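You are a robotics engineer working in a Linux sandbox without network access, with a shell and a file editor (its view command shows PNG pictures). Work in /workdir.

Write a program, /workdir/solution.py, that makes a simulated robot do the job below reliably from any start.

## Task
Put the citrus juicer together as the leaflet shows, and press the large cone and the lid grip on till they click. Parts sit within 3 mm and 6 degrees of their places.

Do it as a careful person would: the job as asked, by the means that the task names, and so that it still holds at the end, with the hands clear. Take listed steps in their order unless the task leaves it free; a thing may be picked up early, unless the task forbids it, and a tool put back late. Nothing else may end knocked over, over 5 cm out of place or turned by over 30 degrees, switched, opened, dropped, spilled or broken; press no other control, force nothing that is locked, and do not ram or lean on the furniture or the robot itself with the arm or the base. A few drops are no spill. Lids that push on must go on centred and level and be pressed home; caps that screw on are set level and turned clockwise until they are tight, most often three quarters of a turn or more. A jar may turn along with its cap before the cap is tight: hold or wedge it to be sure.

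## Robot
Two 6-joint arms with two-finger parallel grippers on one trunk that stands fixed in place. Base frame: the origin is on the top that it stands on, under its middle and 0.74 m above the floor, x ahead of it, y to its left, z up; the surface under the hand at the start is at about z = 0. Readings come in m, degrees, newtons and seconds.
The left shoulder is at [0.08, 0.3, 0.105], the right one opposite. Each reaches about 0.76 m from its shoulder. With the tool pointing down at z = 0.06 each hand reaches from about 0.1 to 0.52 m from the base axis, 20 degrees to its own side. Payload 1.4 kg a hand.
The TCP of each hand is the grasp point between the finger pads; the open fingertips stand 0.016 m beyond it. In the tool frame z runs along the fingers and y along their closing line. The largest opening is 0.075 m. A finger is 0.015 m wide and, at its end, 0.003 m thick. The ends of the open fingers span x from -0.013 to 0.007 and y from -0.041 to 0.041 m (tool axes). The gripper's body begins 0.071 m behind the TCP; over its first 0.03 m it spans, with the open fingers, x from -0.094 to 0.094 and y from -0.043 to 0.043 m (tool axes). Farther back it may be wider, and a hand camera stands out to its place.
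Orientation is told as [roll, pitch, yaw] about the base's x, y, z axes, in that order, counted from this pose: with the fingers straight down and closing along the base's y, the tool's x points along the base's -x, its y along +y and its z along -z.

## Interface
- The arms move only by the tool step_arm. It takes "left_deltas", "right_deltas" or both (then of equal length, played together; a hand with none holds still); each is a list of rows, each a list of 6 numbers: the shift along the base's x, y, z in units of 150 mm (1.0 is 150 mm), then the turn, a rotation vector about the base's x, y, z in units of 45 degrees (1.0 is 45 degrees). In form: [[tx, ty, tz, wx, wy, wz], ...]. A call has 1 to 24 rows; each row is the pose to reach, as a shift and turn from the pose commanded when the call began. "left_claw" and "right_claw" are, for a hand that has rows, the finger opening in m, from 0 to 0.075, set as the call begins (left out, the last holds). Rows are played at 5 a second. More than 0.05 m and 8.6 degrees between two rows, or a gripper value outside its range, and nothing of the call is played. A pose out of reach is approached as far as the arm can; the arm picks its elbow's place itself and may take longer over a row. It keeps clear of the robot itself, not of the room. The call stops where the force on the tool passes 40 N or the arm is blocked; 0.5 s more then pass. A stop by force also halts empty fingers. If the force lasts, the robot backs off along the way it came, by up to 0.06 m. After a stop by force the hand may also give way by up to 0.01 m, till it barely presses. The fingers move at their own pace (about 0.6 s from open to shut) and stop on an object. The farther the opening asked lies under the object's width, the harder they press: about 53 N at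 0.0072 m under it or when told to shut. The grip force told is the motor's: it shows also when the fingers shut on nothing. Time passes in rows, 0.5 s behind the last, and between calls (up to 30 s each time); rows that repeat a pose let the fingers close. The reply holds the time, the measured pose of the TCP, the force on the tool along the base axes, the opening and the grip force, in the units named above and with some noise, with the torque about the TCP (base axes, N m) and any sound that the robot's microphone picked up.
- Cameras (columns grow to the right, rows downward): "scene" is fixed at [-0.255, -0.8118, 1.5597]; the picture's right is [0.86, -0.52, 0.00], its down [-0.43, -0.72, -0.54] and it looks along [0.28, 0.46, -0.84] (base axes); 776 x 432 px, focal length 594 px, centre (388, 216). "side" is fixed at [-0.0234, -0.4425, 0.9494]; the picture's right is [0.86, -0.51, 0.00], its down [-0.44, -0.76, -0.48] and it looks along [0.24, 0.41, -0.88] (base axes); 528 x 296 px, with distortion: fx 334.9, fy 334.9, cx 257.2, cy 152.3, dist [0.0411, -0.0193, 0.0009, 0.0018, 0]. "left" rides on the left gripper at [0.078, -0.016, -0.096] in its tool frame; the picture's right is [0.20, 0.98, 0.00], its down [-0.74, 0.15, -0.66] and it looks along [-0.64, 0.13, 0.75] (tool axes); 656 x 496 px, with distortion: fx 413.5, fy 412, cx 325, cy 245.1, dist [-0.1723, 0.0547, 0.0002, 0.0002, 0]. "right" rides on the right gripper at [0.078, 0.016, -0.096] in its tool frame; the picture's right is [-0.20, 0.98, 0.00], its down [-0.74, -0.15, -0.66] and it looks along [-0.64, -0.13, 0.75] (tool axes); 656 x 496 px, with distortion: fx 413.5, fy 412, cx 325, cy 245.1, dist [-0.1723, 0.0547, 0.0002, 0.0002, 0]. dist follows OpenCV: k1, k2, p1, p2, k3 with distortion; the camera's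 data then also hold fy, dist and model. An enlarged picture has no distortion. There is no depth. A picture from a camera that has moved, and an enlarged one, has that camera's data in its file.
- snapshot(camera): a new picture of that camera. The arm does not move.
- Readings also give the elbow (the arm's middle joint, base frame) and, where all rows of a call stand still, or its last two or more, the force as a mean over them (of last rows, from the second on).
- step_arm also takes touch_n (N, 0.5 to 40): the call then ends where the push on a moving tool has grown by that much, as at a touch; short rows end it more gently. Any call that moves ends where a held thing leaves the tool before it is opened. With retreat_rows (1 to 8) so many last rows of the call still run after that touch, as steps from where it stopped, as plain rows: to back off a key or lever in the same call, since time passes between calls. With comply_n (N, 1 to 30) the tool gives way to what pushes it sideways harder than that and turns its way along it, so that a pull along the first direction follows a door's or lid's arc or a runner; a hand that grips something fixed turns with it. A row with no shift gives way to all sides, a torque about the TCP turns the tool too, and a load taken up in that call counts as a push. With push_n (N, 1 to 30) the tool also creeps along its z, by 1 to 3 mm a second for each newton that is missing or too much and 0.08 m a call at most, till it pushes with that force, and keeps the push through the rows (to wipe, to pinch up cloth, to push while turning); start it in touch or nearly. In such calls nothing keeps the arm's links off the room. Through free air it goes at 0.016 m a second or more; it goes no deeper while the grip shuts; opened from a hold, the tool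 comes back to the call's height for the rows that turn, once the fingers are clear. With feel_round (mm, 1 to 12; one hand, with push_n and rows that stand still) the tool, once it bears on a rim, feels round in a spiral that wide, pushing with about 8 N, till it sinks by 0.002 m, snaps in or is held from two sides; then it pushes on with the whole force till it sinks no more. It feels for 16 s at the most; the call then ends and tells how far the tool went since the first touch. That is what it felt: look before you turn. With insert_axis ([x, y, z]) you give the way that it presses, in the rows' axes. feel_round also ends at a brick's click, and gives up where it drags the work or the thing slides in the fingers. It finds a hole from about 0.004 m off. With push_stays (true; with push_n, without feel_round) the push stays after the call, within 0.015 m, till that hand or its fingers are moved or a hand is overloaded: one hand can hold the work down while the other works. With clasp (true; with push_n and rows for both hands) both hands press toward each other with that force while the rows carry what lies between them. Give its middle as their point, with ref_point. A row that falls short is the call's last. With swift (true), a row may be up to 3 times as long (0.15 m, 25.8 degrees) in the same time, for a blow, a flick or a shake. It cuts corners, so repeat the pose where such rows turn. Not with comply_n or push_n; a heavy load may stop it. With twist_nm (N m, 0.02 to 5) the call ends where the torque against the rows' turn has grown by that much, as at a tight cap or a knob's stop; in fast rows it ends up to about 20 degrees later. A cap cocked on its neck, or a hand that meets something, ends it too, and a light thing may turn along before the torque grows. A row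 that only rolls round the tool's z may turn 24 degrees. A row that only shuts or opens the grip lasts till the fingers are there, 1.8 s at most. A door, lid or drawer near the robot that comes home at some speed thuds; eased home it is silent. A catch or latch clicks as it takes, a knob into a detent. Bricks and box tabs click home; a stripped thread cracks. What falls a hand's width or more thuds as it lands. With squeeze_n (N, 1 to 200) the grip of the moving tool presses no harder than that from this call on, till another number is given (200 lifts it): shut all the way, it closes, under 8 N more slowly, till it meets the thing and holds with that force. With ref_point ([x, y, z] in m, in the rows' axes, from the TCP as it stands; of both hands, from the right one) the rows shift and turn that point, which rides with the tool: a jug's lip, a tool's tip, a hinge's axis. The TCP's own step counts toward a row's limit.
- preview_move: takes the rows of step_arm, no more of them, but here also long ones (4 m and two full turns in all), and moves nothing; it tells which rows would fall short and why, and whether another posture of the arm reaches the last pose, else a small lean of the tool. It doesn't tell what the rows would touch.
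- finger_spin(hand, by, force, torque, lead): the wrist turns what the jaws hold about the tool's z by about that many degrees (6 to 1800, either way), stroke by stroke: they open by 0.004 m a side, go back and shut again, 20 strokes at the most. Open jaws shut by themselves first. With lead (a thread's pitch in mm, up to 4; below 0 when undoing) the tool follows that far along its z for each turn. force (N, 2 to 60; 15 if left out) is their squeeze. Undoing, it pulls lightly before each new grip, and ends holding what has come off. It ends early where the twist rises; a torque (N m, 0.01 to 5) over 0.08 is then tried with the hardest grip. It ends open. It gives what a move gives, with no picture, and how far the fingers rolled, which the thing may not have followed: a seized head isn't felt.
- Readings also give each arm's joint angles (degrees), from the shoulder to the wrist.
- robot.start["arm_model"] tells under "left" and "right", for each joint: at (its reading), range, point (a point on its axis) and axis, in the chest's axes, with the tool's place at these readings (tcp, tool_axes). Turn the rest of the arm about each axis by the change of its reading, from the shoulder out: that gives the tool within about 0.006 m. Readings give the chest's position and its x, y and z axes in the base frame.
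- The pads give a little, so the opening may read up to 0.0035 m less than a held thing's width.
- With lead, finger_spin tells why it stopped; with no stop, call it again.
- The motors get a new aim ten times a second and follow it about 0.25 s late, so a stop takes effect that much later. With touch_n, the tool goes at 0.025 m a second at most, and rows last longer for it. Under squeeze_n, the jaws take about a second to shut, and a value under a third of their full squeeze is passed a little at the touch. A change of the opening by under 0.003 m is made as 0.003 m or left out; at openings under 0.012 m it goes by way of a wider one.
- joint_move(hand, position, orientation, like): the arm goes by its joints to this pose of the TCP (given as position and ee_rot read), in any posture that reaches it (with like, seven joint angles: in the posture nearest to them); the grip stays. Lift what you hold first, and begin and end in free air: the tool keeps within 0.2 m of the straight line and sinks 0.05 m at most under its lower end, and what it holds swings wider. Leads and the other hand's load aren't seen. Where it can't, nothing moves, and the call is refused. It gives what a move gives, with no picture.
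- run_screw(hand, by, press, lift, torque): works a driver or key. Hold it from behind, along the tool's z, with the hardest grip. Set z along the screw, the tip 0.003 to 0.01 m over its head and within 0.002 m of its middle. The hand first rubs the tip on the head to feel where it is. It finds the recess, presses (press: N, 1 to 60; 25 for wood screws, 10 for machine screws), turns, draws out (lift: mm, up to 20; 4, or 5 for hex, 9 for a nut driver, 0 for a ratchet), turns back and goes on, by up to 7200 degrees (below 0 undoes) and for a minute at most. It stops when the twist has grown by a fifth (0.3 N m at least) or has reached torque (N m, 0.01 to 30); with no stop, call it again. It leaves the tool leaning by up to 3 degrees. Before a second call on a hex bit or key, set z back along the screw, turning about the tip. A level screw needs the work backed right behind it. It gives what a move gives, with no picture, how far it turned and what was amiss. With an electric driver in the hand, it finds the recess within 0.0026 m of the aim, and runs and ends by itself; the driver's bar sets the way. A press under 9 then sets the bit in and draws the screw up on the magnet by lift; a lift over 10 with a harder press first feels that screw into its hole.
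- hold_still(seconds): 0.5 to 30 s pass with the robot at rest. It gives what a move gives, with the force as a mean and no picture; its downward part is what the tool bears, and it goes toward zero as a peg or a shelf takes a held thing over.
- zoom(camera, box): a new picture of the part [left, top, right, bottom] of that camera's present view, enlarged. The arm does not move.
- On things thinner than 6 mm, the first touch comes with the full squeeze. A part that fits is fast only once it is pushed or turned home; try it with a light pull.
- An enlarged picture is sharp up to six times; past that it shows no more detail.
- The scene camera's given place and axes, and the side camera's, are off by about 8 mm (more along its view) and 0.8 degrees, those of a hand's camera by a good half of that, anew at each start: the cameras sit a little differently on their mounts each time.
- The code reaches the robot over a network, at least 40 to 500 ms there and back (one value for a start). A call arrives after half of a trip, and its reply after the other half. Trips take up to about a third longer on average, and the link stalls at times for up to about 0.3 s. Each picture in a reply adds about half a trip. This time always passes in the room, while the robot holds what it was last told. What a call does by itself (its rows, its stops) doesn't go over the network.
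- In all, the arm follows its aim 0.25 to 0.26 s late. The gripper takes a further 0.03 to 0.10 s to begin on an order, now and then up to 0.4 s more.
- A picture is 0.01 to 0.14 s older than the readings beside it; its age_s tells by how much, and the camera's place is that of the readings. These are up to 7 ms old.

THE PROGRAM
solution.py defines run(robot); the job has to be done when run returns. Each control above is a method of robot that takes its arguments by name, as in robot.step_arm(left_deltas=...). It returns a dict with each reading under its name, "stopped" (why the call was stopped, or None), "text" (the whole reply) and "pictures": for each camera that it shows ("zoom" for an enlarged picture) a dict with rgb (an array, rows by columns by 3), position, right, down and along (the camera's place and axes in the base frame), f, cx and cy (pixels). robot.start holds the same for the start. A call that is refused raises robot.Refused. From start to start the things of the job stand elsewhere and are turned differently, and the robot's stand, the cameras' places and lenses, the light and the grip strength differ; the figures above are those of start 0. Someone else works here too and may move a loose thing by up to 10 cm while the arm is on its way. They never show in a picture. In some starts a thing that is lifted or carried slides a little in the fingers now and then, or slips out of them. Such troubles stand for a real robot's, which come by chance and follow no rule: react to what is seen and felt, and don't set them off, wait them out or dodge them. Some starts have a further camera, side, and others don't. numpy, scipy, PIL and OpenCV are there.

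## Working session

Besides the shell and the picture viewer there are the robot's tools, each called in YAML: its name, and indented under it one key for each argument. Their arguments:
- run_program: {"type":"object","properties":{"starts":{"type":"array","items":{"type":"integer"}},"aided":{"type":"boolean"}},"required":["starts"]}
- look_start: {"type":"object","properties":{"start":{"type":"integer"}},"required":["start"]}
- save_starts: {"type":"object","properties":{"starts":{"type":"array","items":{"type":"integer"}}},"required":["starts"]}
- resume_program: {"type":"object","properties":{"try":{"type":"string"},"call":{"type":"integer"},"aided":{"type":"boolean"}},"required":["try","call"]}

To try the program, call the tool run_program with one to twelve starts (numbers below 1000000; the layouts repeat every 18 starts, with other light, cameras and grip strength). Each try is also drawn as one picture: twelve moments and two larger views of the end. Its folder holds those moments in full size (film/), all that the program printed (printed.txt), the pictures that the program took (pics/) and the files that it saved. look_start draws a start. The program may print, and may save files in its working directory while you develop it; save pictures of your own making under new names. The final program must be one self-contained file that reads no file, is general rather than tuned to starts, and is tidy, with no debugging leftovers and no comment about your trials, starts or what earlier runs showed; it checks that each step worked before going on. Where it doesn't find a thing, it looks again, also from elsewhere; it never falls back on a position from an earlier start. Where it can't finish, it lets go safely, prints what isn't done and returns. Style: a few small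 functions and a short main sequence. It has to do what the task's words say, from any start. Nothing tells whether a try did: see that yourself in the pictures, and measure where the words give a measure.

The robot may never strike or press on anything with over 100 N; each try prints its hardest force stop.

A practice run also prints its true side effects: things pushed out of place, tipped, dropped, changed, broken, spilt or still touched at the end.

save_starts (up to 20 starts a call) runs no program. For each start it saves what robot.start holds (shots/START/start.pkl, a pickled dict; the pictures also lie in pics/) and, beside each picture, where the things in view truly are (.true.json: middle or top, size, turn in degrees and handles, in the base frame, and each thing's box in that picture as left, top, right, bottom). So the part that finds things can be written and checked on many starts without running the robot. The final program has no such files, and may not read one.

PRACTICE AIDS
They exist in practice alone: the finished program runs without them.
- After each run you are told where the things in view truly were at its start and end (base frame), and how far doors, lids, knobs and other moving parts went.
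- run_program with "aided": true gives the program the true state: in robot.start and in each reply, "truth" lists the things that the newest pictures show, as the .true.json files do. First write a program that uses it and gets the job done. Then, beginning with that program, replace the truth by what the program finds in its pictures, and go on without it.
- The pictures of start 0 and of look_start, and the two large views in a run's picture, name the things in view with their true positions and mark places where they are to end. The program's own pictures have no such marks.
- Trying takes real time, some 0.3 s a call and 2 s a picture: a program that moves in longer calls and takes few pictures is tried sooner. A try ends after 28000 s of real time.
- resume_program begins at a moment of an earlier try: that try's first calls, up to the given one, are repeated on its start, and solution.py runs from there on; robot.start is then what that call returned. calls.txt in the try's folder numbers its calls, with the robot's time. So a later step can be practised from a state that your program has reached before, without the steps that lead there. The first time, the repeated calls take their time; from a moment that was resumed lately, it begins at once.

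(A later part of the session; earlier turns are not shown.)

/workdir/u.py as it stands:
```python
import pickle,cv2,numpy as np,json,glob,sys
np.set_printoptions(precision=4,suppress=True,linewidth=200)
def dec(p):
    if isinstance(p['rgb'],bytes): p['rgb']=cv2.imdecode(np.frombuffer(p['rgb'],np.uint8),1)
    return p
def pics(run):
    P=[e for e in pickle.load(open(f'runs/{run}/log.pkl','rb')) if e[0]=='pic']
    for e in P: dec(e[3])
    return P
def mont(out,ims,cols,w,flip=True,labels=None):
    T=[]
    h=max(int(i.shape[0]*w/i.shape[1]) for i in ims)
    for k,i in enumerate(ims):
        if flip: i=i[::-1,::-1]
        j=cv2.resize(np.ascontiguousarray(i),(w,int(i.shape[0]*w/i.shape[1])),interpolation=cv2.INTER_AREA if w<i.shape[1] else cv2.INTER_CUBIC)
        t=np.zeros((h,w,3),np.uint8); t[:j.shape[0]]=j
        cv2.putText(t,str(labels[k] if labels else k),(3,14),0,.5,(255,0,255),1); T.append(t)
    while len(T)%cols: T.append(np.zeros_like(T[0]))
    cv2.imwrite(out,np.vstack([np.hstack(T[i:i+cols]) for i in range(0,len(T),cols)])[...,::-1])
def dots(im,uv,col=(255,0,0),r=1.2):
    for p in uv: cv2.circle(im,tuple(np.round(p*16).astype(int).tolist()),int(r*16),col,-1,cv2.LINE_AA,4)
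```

```bash
cd /workdir; python3 -c "
from u import *
P=pics('007_start15')
print([(i,e[2],e[6],e[3]['f']) for i,e in enumerate(P)])
I=[0,1,5,7,21,22]
mont('v/a.png',[P[i][3]['rgb'] for i in I],3,656,labels=I,flip=False)
"
```

```text
[(0, 'w', 0.075, 359.0), (1, 'wz', 0.075, 737.1), (2, 'w', 0.0499, 359.0), (3, 'wz', 0.0499, 737.1), (4, 'w', 0.0251, 359.0), (5, 'wz', 0.0251, 737.1), (6, 'w', 0.0, 359.0), (7, 'wz', 0.0, 737.1), (8, 'w', 0.0747, 359.0), (9, 'wz', 0.0747, 737.1), (10, 'w', 0.075, 359.0), (11, 'wz', 0.075, 737.1), (12, 'w', 0.0499, 359.0), (13, 'wz', 0.0499, 737.1), (14, 'w', 0.0251, 359.0), (15, 'wz', 0.0251, 737.1), (16, 'w', 0.0, 359.0), (17, 'wz', 0.0, 737.1), (18, 'w', 0.075, 359.0), (19, 'wz', 0.075, 737.1), (20, 'o', 0.075, 359.0), (21, 'oz', 0.075, 987.1), (22, 'oz', 0.075, 949.5)]
```

View /workdir/v/a.png

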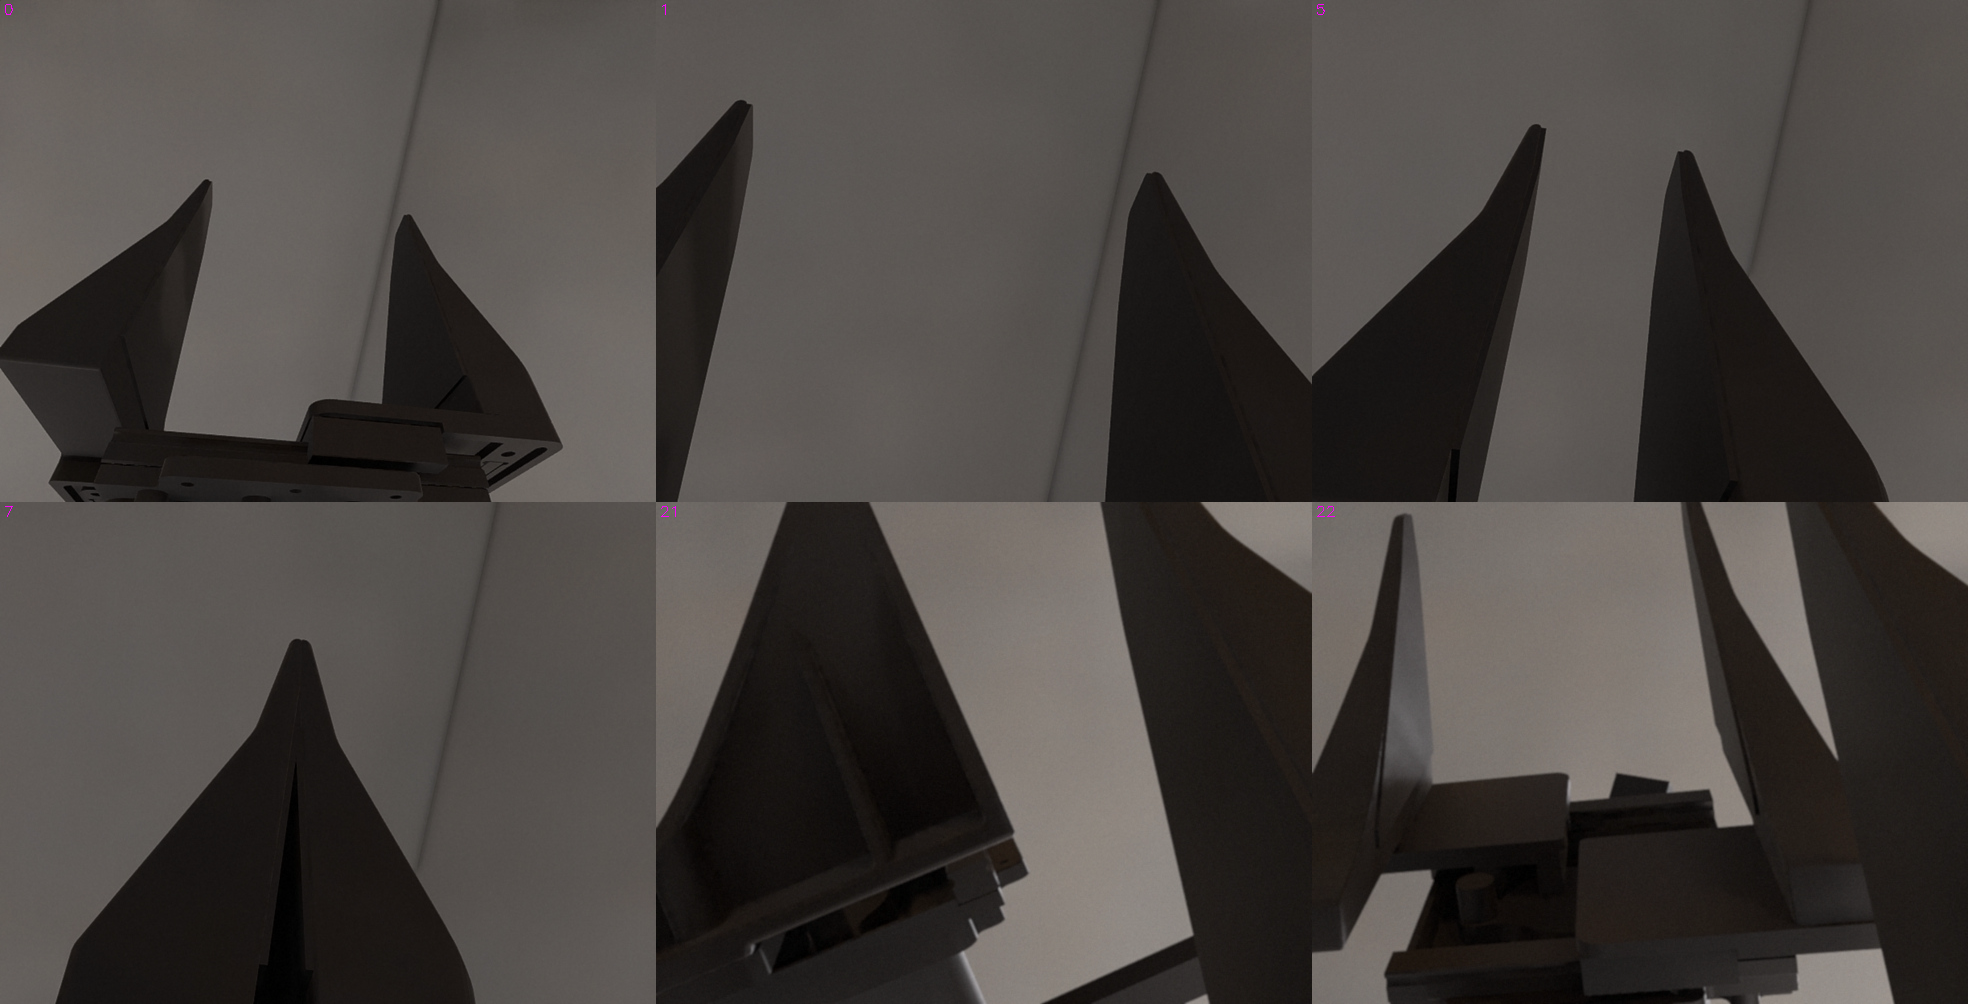

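```bash
cd /workdir; ls -la; ls runs; cat kin.py dev.py
```

```text
total 228
drwxr-xr-x  7 agent agent   4096 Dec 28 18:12 .
drwxr-xr-x 22 root  root    4096 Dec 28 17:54 ..
-rw-r--r--  1 agent agent 116130 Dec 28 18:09 cal.pkl
-rw-r--r--  1 agent agent   3992 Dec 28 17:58 dev.py
-rw-r--r--  1 agent agent   1321 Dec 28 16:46 e1.py
-rw-r--r--  1 agent agent   1532 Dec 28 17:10 e2.py
-rw-r--r--  1 agent agent   1514 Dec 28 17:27 e3.py
-rw-r--r--  1 agent agent   1590 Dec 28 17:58 e4.py
-rw-r--r--  1 agent agent    602 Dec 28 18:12 e5.py
-rw-r--r--  1 agent agent   1808 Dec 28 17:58 kin.py
-rw-r--r--  1 agent agent    638 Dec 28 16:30 mont.py
drwxr-xr-x  2 agent agent   4096 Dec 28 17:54 pics
drwxr-xr-x 11 agent agent   4096 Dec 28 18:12 runs
-rw-r--r--  1 agent agent   1252 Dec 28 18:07 shapes0.py
drwxr-xr-x 20 agent agent   4096 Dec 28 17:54 shots
-rw-r--r--  1 agent agent   6402 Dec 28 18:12 solution.py
drwxr-xr-x  3 agent agent   4096 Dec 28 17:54 start0
-rw-r--r--  1 agent agent    959 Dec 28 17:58 t1.py
-rw-r--r--  1 agent agent   3734 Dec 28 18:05 t2.py
-rw-r--r--  1 agent agent   2373 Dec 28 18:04 t3.py
-rw-r--r--  1 agent agent   2295 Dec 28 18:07 t4.py
-rw-r--r--  1 agent agent   1912 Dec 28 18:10 t5.py
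-rw-r--r--  1 agent agent   1117 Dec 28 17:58 u.py
drwxr-xr-x  2 agent agent   4096 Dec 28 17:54 v
-rw-r--r--  1 agent agent  10511 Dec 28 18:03 vis.py
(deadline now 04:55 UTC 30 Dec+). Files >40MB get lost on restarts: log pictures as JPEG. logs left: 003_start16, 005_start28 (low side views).
Design: watcher arm camera + holder camera both fit stack & held part; joint-space friction (deadband) compensation needed.
vis.py: Shape/View/fit (edge fit, works; 0.05 s). u.py helpers (pics(run), mont, dots). shapes0.py initial outlines. t1.py overlay test.
FK(arm_model) == readings within rounding. Joint deadband (cmd-q after move, deg): j1 .35, j2 .9, j3 .9, j4 .7, j5 .85, j6 .65; creeps with time. Read camera pose off by 4-6 deg.
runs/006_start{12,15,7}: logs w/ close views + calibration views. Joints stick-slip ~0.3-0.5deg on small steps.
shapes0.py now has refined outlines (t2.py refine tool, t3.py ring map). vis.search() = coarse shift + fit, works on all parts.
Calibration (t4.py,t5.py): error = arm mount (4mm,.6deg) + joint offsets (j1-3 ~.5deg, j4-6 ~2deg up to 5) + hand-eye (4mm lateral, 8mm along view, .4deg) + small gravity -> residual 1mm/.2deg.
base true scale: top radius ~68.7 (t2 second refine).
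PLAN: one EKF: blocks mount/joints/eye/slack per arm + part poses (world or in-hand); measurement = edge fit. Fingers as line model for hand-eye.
002_start11
003_start16
004_start10
004_start13
005_start28
006_start12
006_start15
006_start7
007_start15
import numpy as np,pickle
from scipy.spatial.transform import Rotation as Rot
import cv2
def rotv(v): return cv2.Rodrigues(np.asarray(v,float))[0]
def logr(R): return Rot.from_matrix(R).as_rotvec()
def pose(R,p):
    T=np.eye(4);T[:3,:3]=R;T[:3,3]=p;return T
DOWN=np.diag([-1.,1,-1])
J=[0,1,3,4,5,6]
class Kin:
    def __init__(s,start,side):
        m=start['arm_model'][side]; c=np.array(start['chest position'])
        s.at=np.radians(m['at'])[J]; s.rng=np.radians(m['range'])[J]
        s.pt=np.array(m['point'])[J]+c; s.ax=np.array(m['axis'])[J]; s.ax/=np.linalg.norm(s.ax,axis=1)[:,None]
        s.T0=pose(Rot.from_matrix(np.array(m['tool_axes']).T).as_matrix(),np.array(m['tcp'])+c)
    def fk(s,q,jac=False):
        T=np.eye(4);A=[];P=[]
        for a,p,d in zip(s.ax,s.pt,q-s.at):
            A.append(T[:3,:3]@a);P.append(T[:3,:3]@p+T[:3,3])
            R=rotv(a*d);T=T@pose(R,p-R@p)
        T=T@s.T0
        if jac:
            A=np.array(A);P=np.array(P)
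            return T,np.vstack([np.cross(A,T[:3,3]-P).T,A.T]),P
        return T
    def ik(s,G,q=None):
        if q is None:
            q=s.at.copy(); d=G[:3,3]-G[:3,2]*.16-s.pt[0]; q[0]=np.arctan2(d[1],d[0])*s.ax[0][2]
        for i in range(60):
            T,Jm,_=s.fk(q,True)
            e=np.r_[G[:3,3]-T[:3,3],.2*logr(G[:3,:3]@T[:3,:3].T)];Jm[3:]*=.2
            if np.linalg.norm(e)<1e-4: break
            d=np.linalg.solve(Jm.T@Jm+1e-5*np.eye(6),Jm.T@e); q=q+d*min(1,.4/abs(d).max())
            q=np.clip(q,s.rng[:,0],s.rng[:,1])
        return q,np.linalg.norm(e)
def tool(az,tilt):
    return rotv([0,0,np.radians(az)])@rotv([0,-np.radians(tilt),0])@DOWN
def unit(v):
    v=np.asarray(v,float); return v/np.maximum(np.linalg.norm(v,axis=-1,keepdims=True),1e-12)
inv=np.linalg.inv
def apply(T,p): return p@T[:3,:3].T+T[:3,3]
LOG=[]
def enc(p): return dict(p,rgb=cv2.imencode('.jpg',p['rgb'],[cv2.IMWRITE_JPEG_QUALITY,97,cv2.IMWRITE_JPEG_SAMPLING_FACTOR,cv2.IMWRITE_JPEG_SAMPLING_FACTOR_444])[1].tobytes())
class Arm(Kin):
    def __init__(s,robot,side):
        st=robot.start
        super().__init__(st,side); s.robot=robot; s.side=side; s.read(st); s.sh=s.pt[0]
    def read(s,r):
        n=s.side
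        s.T=pose(Rot.from_euler('xyz',r[n+'_ee_rot'],degrees=True).as_matrix()@DOWN,r[n+'_position'])
        s.q=np.radians(r[n+'_joint angles'])[J]; s.F=np.array(r[n+'_wrist_force']); s.w=r[n+'_grip_width']; s.r=r
    def step(s,rows,claw=None,**kw):
        kw[s.side+'_deltas']=[[float(x) for x in np.r_[np.array(r[:3])/.15,np.degrees(r[3:])/45]] for r in rows]
        if claw is not None: kw[s.side+'_claw']=float(claw)
        r=s.robot.step_arm(**kw); s.read(r); LOG.append(('step',s.side,kw,{k:v for k,v in r.items() if k!='pictures'}))
        ex=[l for l in r['text'].split('\n') if not l.startswith(('t:','left_','right_','chest','left joints','right joints'))]
        if ex or r['stopped']: print('   !',r['stopped'],ex)
        return r
    def delta(s,G,T=None):
        T=s.T if T is None else T
        return np.r_[G[:3,3]-T[:3,3],logr(G[:3,:3]@T[:3,:3].T)]
    def line(s,G,stepm=.02,hold=0,**kw):
        d=s.delta(G); n=int(min(24-hold,max(2,np.ceil(np.linalg.norm(d[:3])/stepm),np.ceil(np.linalg.norm(d[3:])/.1))))
        return s.step([d*min(1,(i+1)/n) for i in range(n+hold)],**kw)
    def swing(s,G,**kw):
        q,e=s.ik(G)
        if e>1e-3: print('unreachable',G[:3,3],e)
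        q0=s.q; T0=s.fk(q0); P=[s.fk(q0+(q-q0)*t) for t in np.linspace(0,1,21)]
        D=np.array([s.delta(b,a) for a,b in zip(P,P[1:])])
        n=int(max(3,20*1.57*max(np.linalg.norm(D[:,:3],axis=1).max()/.045,np.linalg.norm(D[:,3:],axis=1).max()/.135)+1))
        P=[s.fk(q0+(q-q0)*(1-np.cos(np.pi*(i+1)/n))/2) for i in range(n)]
        for i in range(0,n,24):
            r=s.step([s.delta(p,T0) for p in P[i:i+24]],**kw); T0=P[min(n,i+24)-1]
        return r
    def az(s,p): return np.degrees(np.arctan2(p[1]-s.sh[1],p[0]-s.sh[0]))
    def at_(s,p,tilt,daz=0): return pose(tool(s.az(p)+daz,tilt),p)
    def snap(s,tag=''):
        r=s.robot.snapshot(camera=s.side); p=r['pictures'][s.side]
        LOG.append(('pic',s.side,tag,enc(p),s.T.copy(),s.q.copy(),s.w,r.get('truth'))); return p
    def zoom(s,box,tag=''):
        r=s.robot.zoom(camera=s.side,box=[int(b) for b in box]); p=r['pictures']['zoom']
        LOG.append(('pic',s.side,tag,enc(p),s.T.copy(),s.q.copy(),s.w,r.get('truth'))); return p
def proj(p,X):
    d=np.array(X)-p['position']; z=d@p['along']
    return np.array([p['cx']+p['f']*(d@p['right'])/z,p['cy']+p['f']*(d@p['down'])/z]),z
def szoom(robot,cam,X,rad,tag=''):
    p=robot.start['pictures'][cam]; (u,v),z=proj(p,X); h=max(rad*p['f']/z,p['rgb'].shape[0]/12)
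    try: r=robot.zoom(camera=cam,box=[int(u-h),int(v-h),int(u+h),int(v+h)])
    except robot.Refused as e: print(e); return
    LOG.append(('spic',cam,tag,enc(r['pictures']['zoom']),r.get('truth'))); return r
def run(robot):
    np.set_printoptions(precision=4,suppress=True,linewidth=200)
    LOG.append(('start',{k:v for k,v in robot.start.items() if k!='pictures'}))
    try: main(robot)
    finally: pickle.dump(LOG,open('log.pkl','wb'))

def zat(a,p,X,rad,tag):
    (u,v),z=proj(p,X)
    if z<.08: return
    x=np.array([u-p['cx'],v-p['cy']])/p['f']; r2=x@x; x=x*(1-.1723*r2+.0547*r2*r2)*413+[325,245]; h=rad*413/z
    if not(0<x[0]<656 and 0<x[1]<496) or r2>1: return
    b=np.clip([x[0]-h,x[1]-h*.75,x[0]+h,x[1]+h*.75],0,[656,496,656,496])
    return a.zoom(b,tag)
def lookpose(a,X,tilt,d,daz=0,up=.3):
    sg=1 if a.side=='left' else -1
    c=np.array([.078,-.016*sg,-.096]); al=np.array([-.64,.13*sg,.75]); dn=np.array([-.74,.15*sg,-.66])
    v=al-up*dn; v/=np.linalg.norm(v); R=tool(a.az(X)+daz,tilt)
    while True:
        p=X-R@(c+d*v)
        if p[2]>=.15 and (p+R@c)[2]>.16: return pose(R,p)
        d+=.01
```

```bash
cd /workdir; cat vis.py shapes0.py u.py
```

```text
RANDOM = np.random.default_rng(0)


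class Shape:
    """A solid of revolution. outline: (radius, height, weight of that ring as an edge) in mm, from
    the bottom outward, up and inward again. lines: further straight edges. clear: see-through."""

    def __init__(self, outline, lines=(), clear=False):
        outline = np.array(outline, float)
        self.rz, self.weight, self.clear = outline[:, :2] / 1000, outline[:, 2], clear
        self.lines = np.array(lines, float).reshape(-1, 2, 3) / 1000
        self.radius, self.height = self.rz.max(0)
        along = np.diff(self.rz, axis=0)
        self.normals = unit(along[:, ::-1] * [1, -1])

    def edges(self, eye):
        """Points, directions and weights of the edges for an eye, all in the shape's frame."""
        gap = max(self.radius, self.height / 2) / 14
        found = []
        for (r, z), w in zip(self.rz, self.weight):
            if w:
                a = np.linspace(0, 2 * np.pi, int(np.clip(2 * np.pi * r / gap, 30, 80)), endpoint=False)
                c, s = np.cos(a), np.sin(a)
                found.append(np.c_[r * c, r * s, z + 0 * a, -s, c, 0 * a, w + 0 * a])
        for a, b in list(self.lines) + self.flanks(eye):
            n = int(np.linalg.norm(b - a) / gap + .8)
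            t = (np.arange(n)[:, None] + .5) / max(n, 1)
            found.append(np.c_[a + t * (b - a), np.tile(unit(b - a), (n, 1)), np.ones(n)])
        found = np.vstack(found)
        if not self.clear:
            found = found[~self.hides(found[:, :3], eye)]
        return found[:, :3], found[:, 3:6], found[:, 6]

    def flanks(self, eye):
        """The lines along which the outer faces turn away from the eye."""
        lines = []
        for a, b, (nr, nz) in zip(self.rz, self.rz[1:], self.normals):
            c = (nr * a[0] - nz * (eye[2] - a[1])) / max(nr * np.hypot(*eye[:2]), 1e-9)
            if nr > .1 and abs(c) < 1:
                for t in np.arctan2(eye[1], eye[0]) + np.array([1, -1]) * np.arccos(c):
                    lines.append([np.array([r * np.cos(t), r * np.sin(t), z]) for r, z in (a, b)])
        return lines

    def hides(self, points, eye):
        """Which of the points lie behind the solid."""
        ray = unit(eye - points)
        p = points + ray * .0012 + unit(points * [1, 1, 0]) * 5e-5
        (r0, z0), (r1, z1) = self.rz[:-1].T, self.rz[1:].T
        slope = (r1 - r0) / np.where(z1 == z0, 1e-6, z1 - z0)
        z1 = np.where(z1 == z0, z0 + 1e-6, z1)
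        r, dr = r0 + slope * (p[:, 2:] - z0), slope * ray[:, 2:]
        a = (ray[:, :2] ** 2).sum(1)[:, None] - dr * dr
        b = (ray[:, :2] * p[:, :2]).sum(1)[:, None] - r * dr
        c = (p[:, :2] ** 2).sum(1)[:, None] - r * r
        hidden = np.zeros(len(p), bool)
        with np.errstate(invalid='ignore', divide='ignore'):
            for sign in (1, -1):
                t = (-b + sign * np.sqrt(b * b - a * c)) / a
                z = p[:, 2:] + t * ray[:, 2:]
                hidden |= ((t > 0) & ((z - z0) * (z - z1) <= 0)).any(1)
        return hidden


class View:
    """A picture without distortion and its camera."""

    def __init__(self, picture):
        self.rgb = picture['rgb']
        axes = np.column_stack([picture[k] for k in ('right', 'down', 'along')])
        self.pose = pose(Rot.from_matrix(axes).as_matrix(), picture['position'])
        self.f, self.centre = picture['f'], np.array([picture['cx'], picture['cy']]) - .5
        self.size = np.array(self.rgb.shape[1::-1])
        self.smooth = cv2.GaussianBlur(self.rgb.astype(np.float32), (0, 0), 1.)
        self.free = np.ones(self.rgb.shape[:2], np.uint8)
        self.blockers = []

    def project(self, points):
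        local = apply(inv(self.pose), points)
        return self.centre + self.f * local[..., :2] / np.maximum(local[..., 2:], .01)

    def shows(self, points):
        uv = np.round(self.project(points)).astype(int)
        ok = ((uv >= 3) & (uv < self.size - 3)).all(1)
        ok[ok] = self.free[uv[ok, 1], uv[ok, 0]] > 0
        for shape, at in self.blockers:
            ok[ok] = ~shape.hides(apply(inv(at), points[ok]), apply(inv(at), self.pose[:3, 3]))
        return ok

    def sample(self, uv):
        return cv2.remap(self.smooth, uv.astype(np.float32), None, cv2.INTER_LINEAR,
                         borderMode=cv2.BORDER_REPLICATE)


def model_edges(view, shape, at):
    """The edges that the view shows: pixels, normals, weights, and how far each moves along its
    normal for a shift and a turn of the shape about its middle."""
    points, ways, weights = shape.edges(apply(inv(at), view.pose[:3, 3]))
    points, ways = apply(at, points), ways @ at[:3, :3].T
    ok = view.shows(points)
    points, ways, weights = points[ok], ways[ok], weights[ok]
    uv = view.project(points)
    tangent = (view.project(points + 1e-5 * ways) - uv) / 1e-5
    normal = unit(tangent[:, ::-1] * [1, -1])
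    pull = np.stack([((view.project(points + 1e-5 * e) - uv) * normal).sum(1) / 1e-5 for e in np.eye(3)], 1)
    weights = weights * np.minimum(1, 2 * np.linalg.norm(tangent, axis=1) / np.linalg.norm(pull, axis=1))
    return uv, normal, weights, np.c_[pull, np.cross(points - middle(shape, at), pull)]


def middle(shape, at):
    return apply(at, np.array([0, 0, shape.height / 2]))


def nudge(shape, at, step):
    """The pose after a shift and a turn about the shape's middle."""
    turn, centre = rotv(step[3:]), middle(shape, at)
    return pose(turn, centre + step[:3] - turn @ centre) @ at


def edge_peaks(view, uv, normal, reach, count=6):
    """Offsets along the normals and strengths (0 to 1) of the picture's edges near each pixel."""
    offsets = np.arange(-reach - 2, reach + 3.)
    tangent = normal[:, ::-1] * [1, -1]
    line = uv[:, None] + offsets[:, None] * normal[:, None]
    strips = np.stack([view.sample(line + k * tangent[:, None]) for k in (-3, -1, 1, 3)])
    rise = (strips[:, :, 2:] - strips[:, :, :-2]).mean(0) / 2
    drift = (strips[2:] - strips[:2]).mean(0)[:, 1:-1] / 4
    level = np.sqrt(strips.mean((0, 3))[:, 1:-1] + 20) / 12
    g = np.linalg.norm(rise, axis=2) / level
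    left, mid, right = g[:, :-2], g[:, 1:-1], g[:, 2:]
    peak = (mid >= left) & (mid > right) & (mid > 2 * (np.linalg.norm(drift, axis=2) / level)[:, 1:-1])
    where = offsets[2:-2] + .5 * (left - right) / np.minimum(left - 2 * mid + right, -1e-6)
    strength = peak * (mid ** 2 / (mid ** 2 + 4) + .02 * np.log1p(mid)) / 1.08
    best = np.argsort(-strength, axis=1)[:, :count]
    return np.take_along_axis(where, best, 1), np.take_along_axis(strength, best, 1)


def agreement(moves, where, strength, width):
    """For trial moves of the edge points: support of the best picture edge, and its offset."""
    support = strength * np.exp(-.5 * ((where - moves[..., None]) / width) ** 2)
    best = support.argmax(-1)[..., None]
    return support.max(-1), np.take_along_axis(np.broadcast_to(where, support.shape), best, -1)[..., 0]


def fit(view, shape, guess, spread):
    """Fit a shape's edges to a view. spread: doubt of the guess (3 shifts, 3 turns).
    Returns the pose, its covariance and the share of the edges that were found."""
    spread = np.asarray(spread, float)
    at, done = guess, np.zeros(6)
    for trials, scale in ((120, 1.), (40, .3), (1, 0), (1, 0)):
        uv, normal, weight, pull = model_edges(view, shape, at)
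        if len(uv) < 12:
            return guess, np.diag(spread ** 2), 0.
        pull = pull * spread
        doubt = np.percentile(np.linalg.norm(pull, axis=1), 80) * scale
        where, strength = edge_peaks(view, uv, normal, int(np.clip(2.5 * doubt, 4, 90)), 8 if scale else 3)
        steps = (RANDOM.normal(size=(trials, 6)) * scale * (np.arange(trials) > 0)[:, None])
        fine = max(.8, view.f / 2500)
        for width in np.geomspace(max(doubt / 3, 1.5 * fine), fine, 7):
            support, offset = agreement(steps @ pull.T, where, strength, width)
            w = support * weight / (3 * width) ** 2
            info = np.einsum('tn,ni,nj->tij', w, pull, pull, optimize=True) + np.eye(6)
            steps = np.linalg.solve(info, ((w * offset) @ pull - done)[..., None])[..., 0]
        support = agreement(steps @ pull.T, where, strength, 1.3 * fine)[0] @ weight / weight.sum()
        best = np.argmax(support - .004 * ((steps + done) ** 2).sum(1))
        at, done = nudge(shape, at, steps[best] * spread), done + steps[best]
    return at, np.linalg.inv(info[best]) * np.outer(spread, spread), support[best]


def likely_shifts(view, shape, guess, reach, count=3):
    """Poses, shifted across the view by up to reach, at which the shape's edges match best."""
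    uv, normal, weight, _ = model_edges(view, shape, guess)
    if len(uv) < 12:
        return [guess]
    depth = apply(inv(view.pose), middle(shape, guess))[2]
    scale = min(1., 45 * depth / (view.f * max(shape.radius, shape.height / 2)))
    small = cv2.resize(view.smooth, None, fx=scale, fy=scale, interpolation=cv2.INTER_AREA)
    gx, gy = (cv2.Sobel(small, cv2.CV_32F, i, 1 - i) / 8 for i in (1, 0))
    total = (gx * gx + gy * gy).sum(2)
    level = (small.mean(2) + 20) / 144
    pad = int(reach * view.f / depth * scale) + 2
    maps = []
    for a in np.arange(12) * np.pi / 12:
        g = ((gx * np.cos(a) + gy * np.sin(a)) ** 2).sum(2)
        g = (g / (total + 1e-6)) ** 8 * total / (total + 9 * level)
        g = cv2.GaussianBlur(cv2.dilate(g.astype(np.float32), np.ones((2, 2))), (0, 0), 1.)
        maps.append(np.pad(g, pad + 1, constant_values=.1))
    score = np.zeros((2 * pad + 1, 2 * pad + 1), np.float32)
    bins = np.round(np.arctan2(normal[:, 1], normal[:, 0]) * 12 / np.pi).astype(int) % 12
    for (u, v), k, w in zip((uv * scale + 1).astype(int), bins, weight):
        score += w * maps[k][v:v + 2 * pad + 1, u:u + 2 * pad + 1]
    poses = []
    for _ in range(count):
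        v, u = np.unravel_index(score.argmax(), score.shape)
        cv2.circle(score, (int(u), int(v)), 6, 0, -1)
        ray = view.pose[:3, :3] @ np.r_[(view.project(middle(shape, guess)) - view.centre
                                        + np.array([u - pad, v - pad]) / scale) / view.f, 1]
        poses.append(pose(np.eye(3), view.pose[:3, 3] + ray * depth - middle(shape, guess)) @ guess)
    return poses


def search(view, shape, guess, reach, spread):
    """fit, for a guess that may be off by reach across the view."""
    fits = [fit(view, shape, at, spread) for at in likely_shifts(view, shape, guess, reach)]
    return max(fits, key=lambda f: f[2])
O={
'base':[(0,0,0),(72.5,0,0),(73,3,1),(74,10,1),(75,19,0),(68,55.3,1),(12.6,55.3,1),(12.6,73.4,0),(11.5,75,.5),(0,75,0)],
'collar':[(0,0,0),(22.5,0,1),(22.5,12.8,1),(7.85,12.8,1),(7.85,8.3,1)],
'disc':[(0,0,0),(54,0,1),(54,2.4,1),(16,2.6,.5),(16,16.5,1),(7.7,16.5,1),(7.7,0,0)],
'jug':[(14.4,0,.3),(66.1,0,1),(76.5,84.5,1),(74.1,84.5,1),(63.6,3.8,1),(17.2,3.8,.5),(17.2,53.6,1),(14.4,53.6,.5)],
'strainer':[(7.6,0,0),(61.4,0,1),(72,14,0),(72,20.4,0),(79.5,20.4,1),(79.5,40,1),(76.5,40,1),(76.5,26.4,.5),(68.9,25,0),(68.9,13,.5),(59,2.8,0),(7.6,2.8,1),(7.6,0,0)],
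'lid':[(80.5,0,0),(83.5,0.3,1),(83.5,10.1,1),(76.4,12.9,.5),(66.2,40.5,.5),(40,57.6,.5),(15.1,58.5,0),(15.1,60.8,1),(6.7,60.8,.5),(6.7,74,1),(0,74,0)],
'small':[(0,0,0),(27.5,0,1),(27.5,2.5,1),(21.5,2.5,.3),(21.4,11.5,0),(19,24.4,0),(10.7,39.6,0),(3.3,46.2,0),(0,46.2,0)],
'large':[(0,0,0),(29.5,0,1),(29.5,11.2,.3),(25.8,27.7,0),(15.5,47.3,0),(2.8,58.4,0),(0,58.4,0)],
'grip':[(0,0,0),(12.1,0,1),(12.1,7,0),(13.2,7,.5),(16.6,11.7,1),(16.6,21.8,1),(0,21.8,0)],
}
NAME={'base':'juicer motor base','shaft':'drive shaft','jug':'juice jug','collar':'green collar','strainer':'white strainer','disc':'pulp disc','small':'small cone','large':'large cone','lid':'juicer lid','grip':'lid grip'}
import pickle,cv2,numpy as np,json,glob,sys
np.set_printoptions(precision=4,suppress=True,linewidth=200)
def dec(p):
    if isinstance(p['rgb'],bytes): p['rgb']=cv2.imdecode(np.frombuffer(p['rgb'],np.uint8),1)
    return p
def pics(run):
    P=[e for e in pickle.load(open(f'runs/{run}/log.pkl','rb')) if e[0]=='pic']
    for e in P: dec(e[3])
    return P
def mont(out,ims,cols,w,flip=True,labels=None):
    T=[]
    h=max(int(i.shape[0]*w/i.shape[1]) for i in ims)
    for k,i in enumerate(ims):
        if flip: i=i[::-1,::-1]
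        j=cv2.resize(np.ascontiguousarray(i),(w,int(i.shape[0]*w/i.shape[1])),interpolation=cv2.INTER_AREA if w<i.shape[1] else cv2.INTER_CUBIC)
        t=np.zeros((h,w,3),np.uint8); t[:j.shape[0]]=j
        cv2.putText(t,str(labels[k] if labels else k),(3,14),0,.5,(255,0,255),1); T.append(t)
    while len(T)%cols: T.append(np.zeros_like(T[0]))
    cv2.imwrite(out,np.vstack([np.hstack(T[i:i+cols]) for i in range(0,len(T),cols)])[...,::-1])
def dots(im,uv,col=(255,0,0),r=1.2):
    for p in uv: cv2.circle(im,tuple(np.round(p*16).astype(int).tolist()),int(r*16),col,-1,cv2.LINE_AA,4)
```

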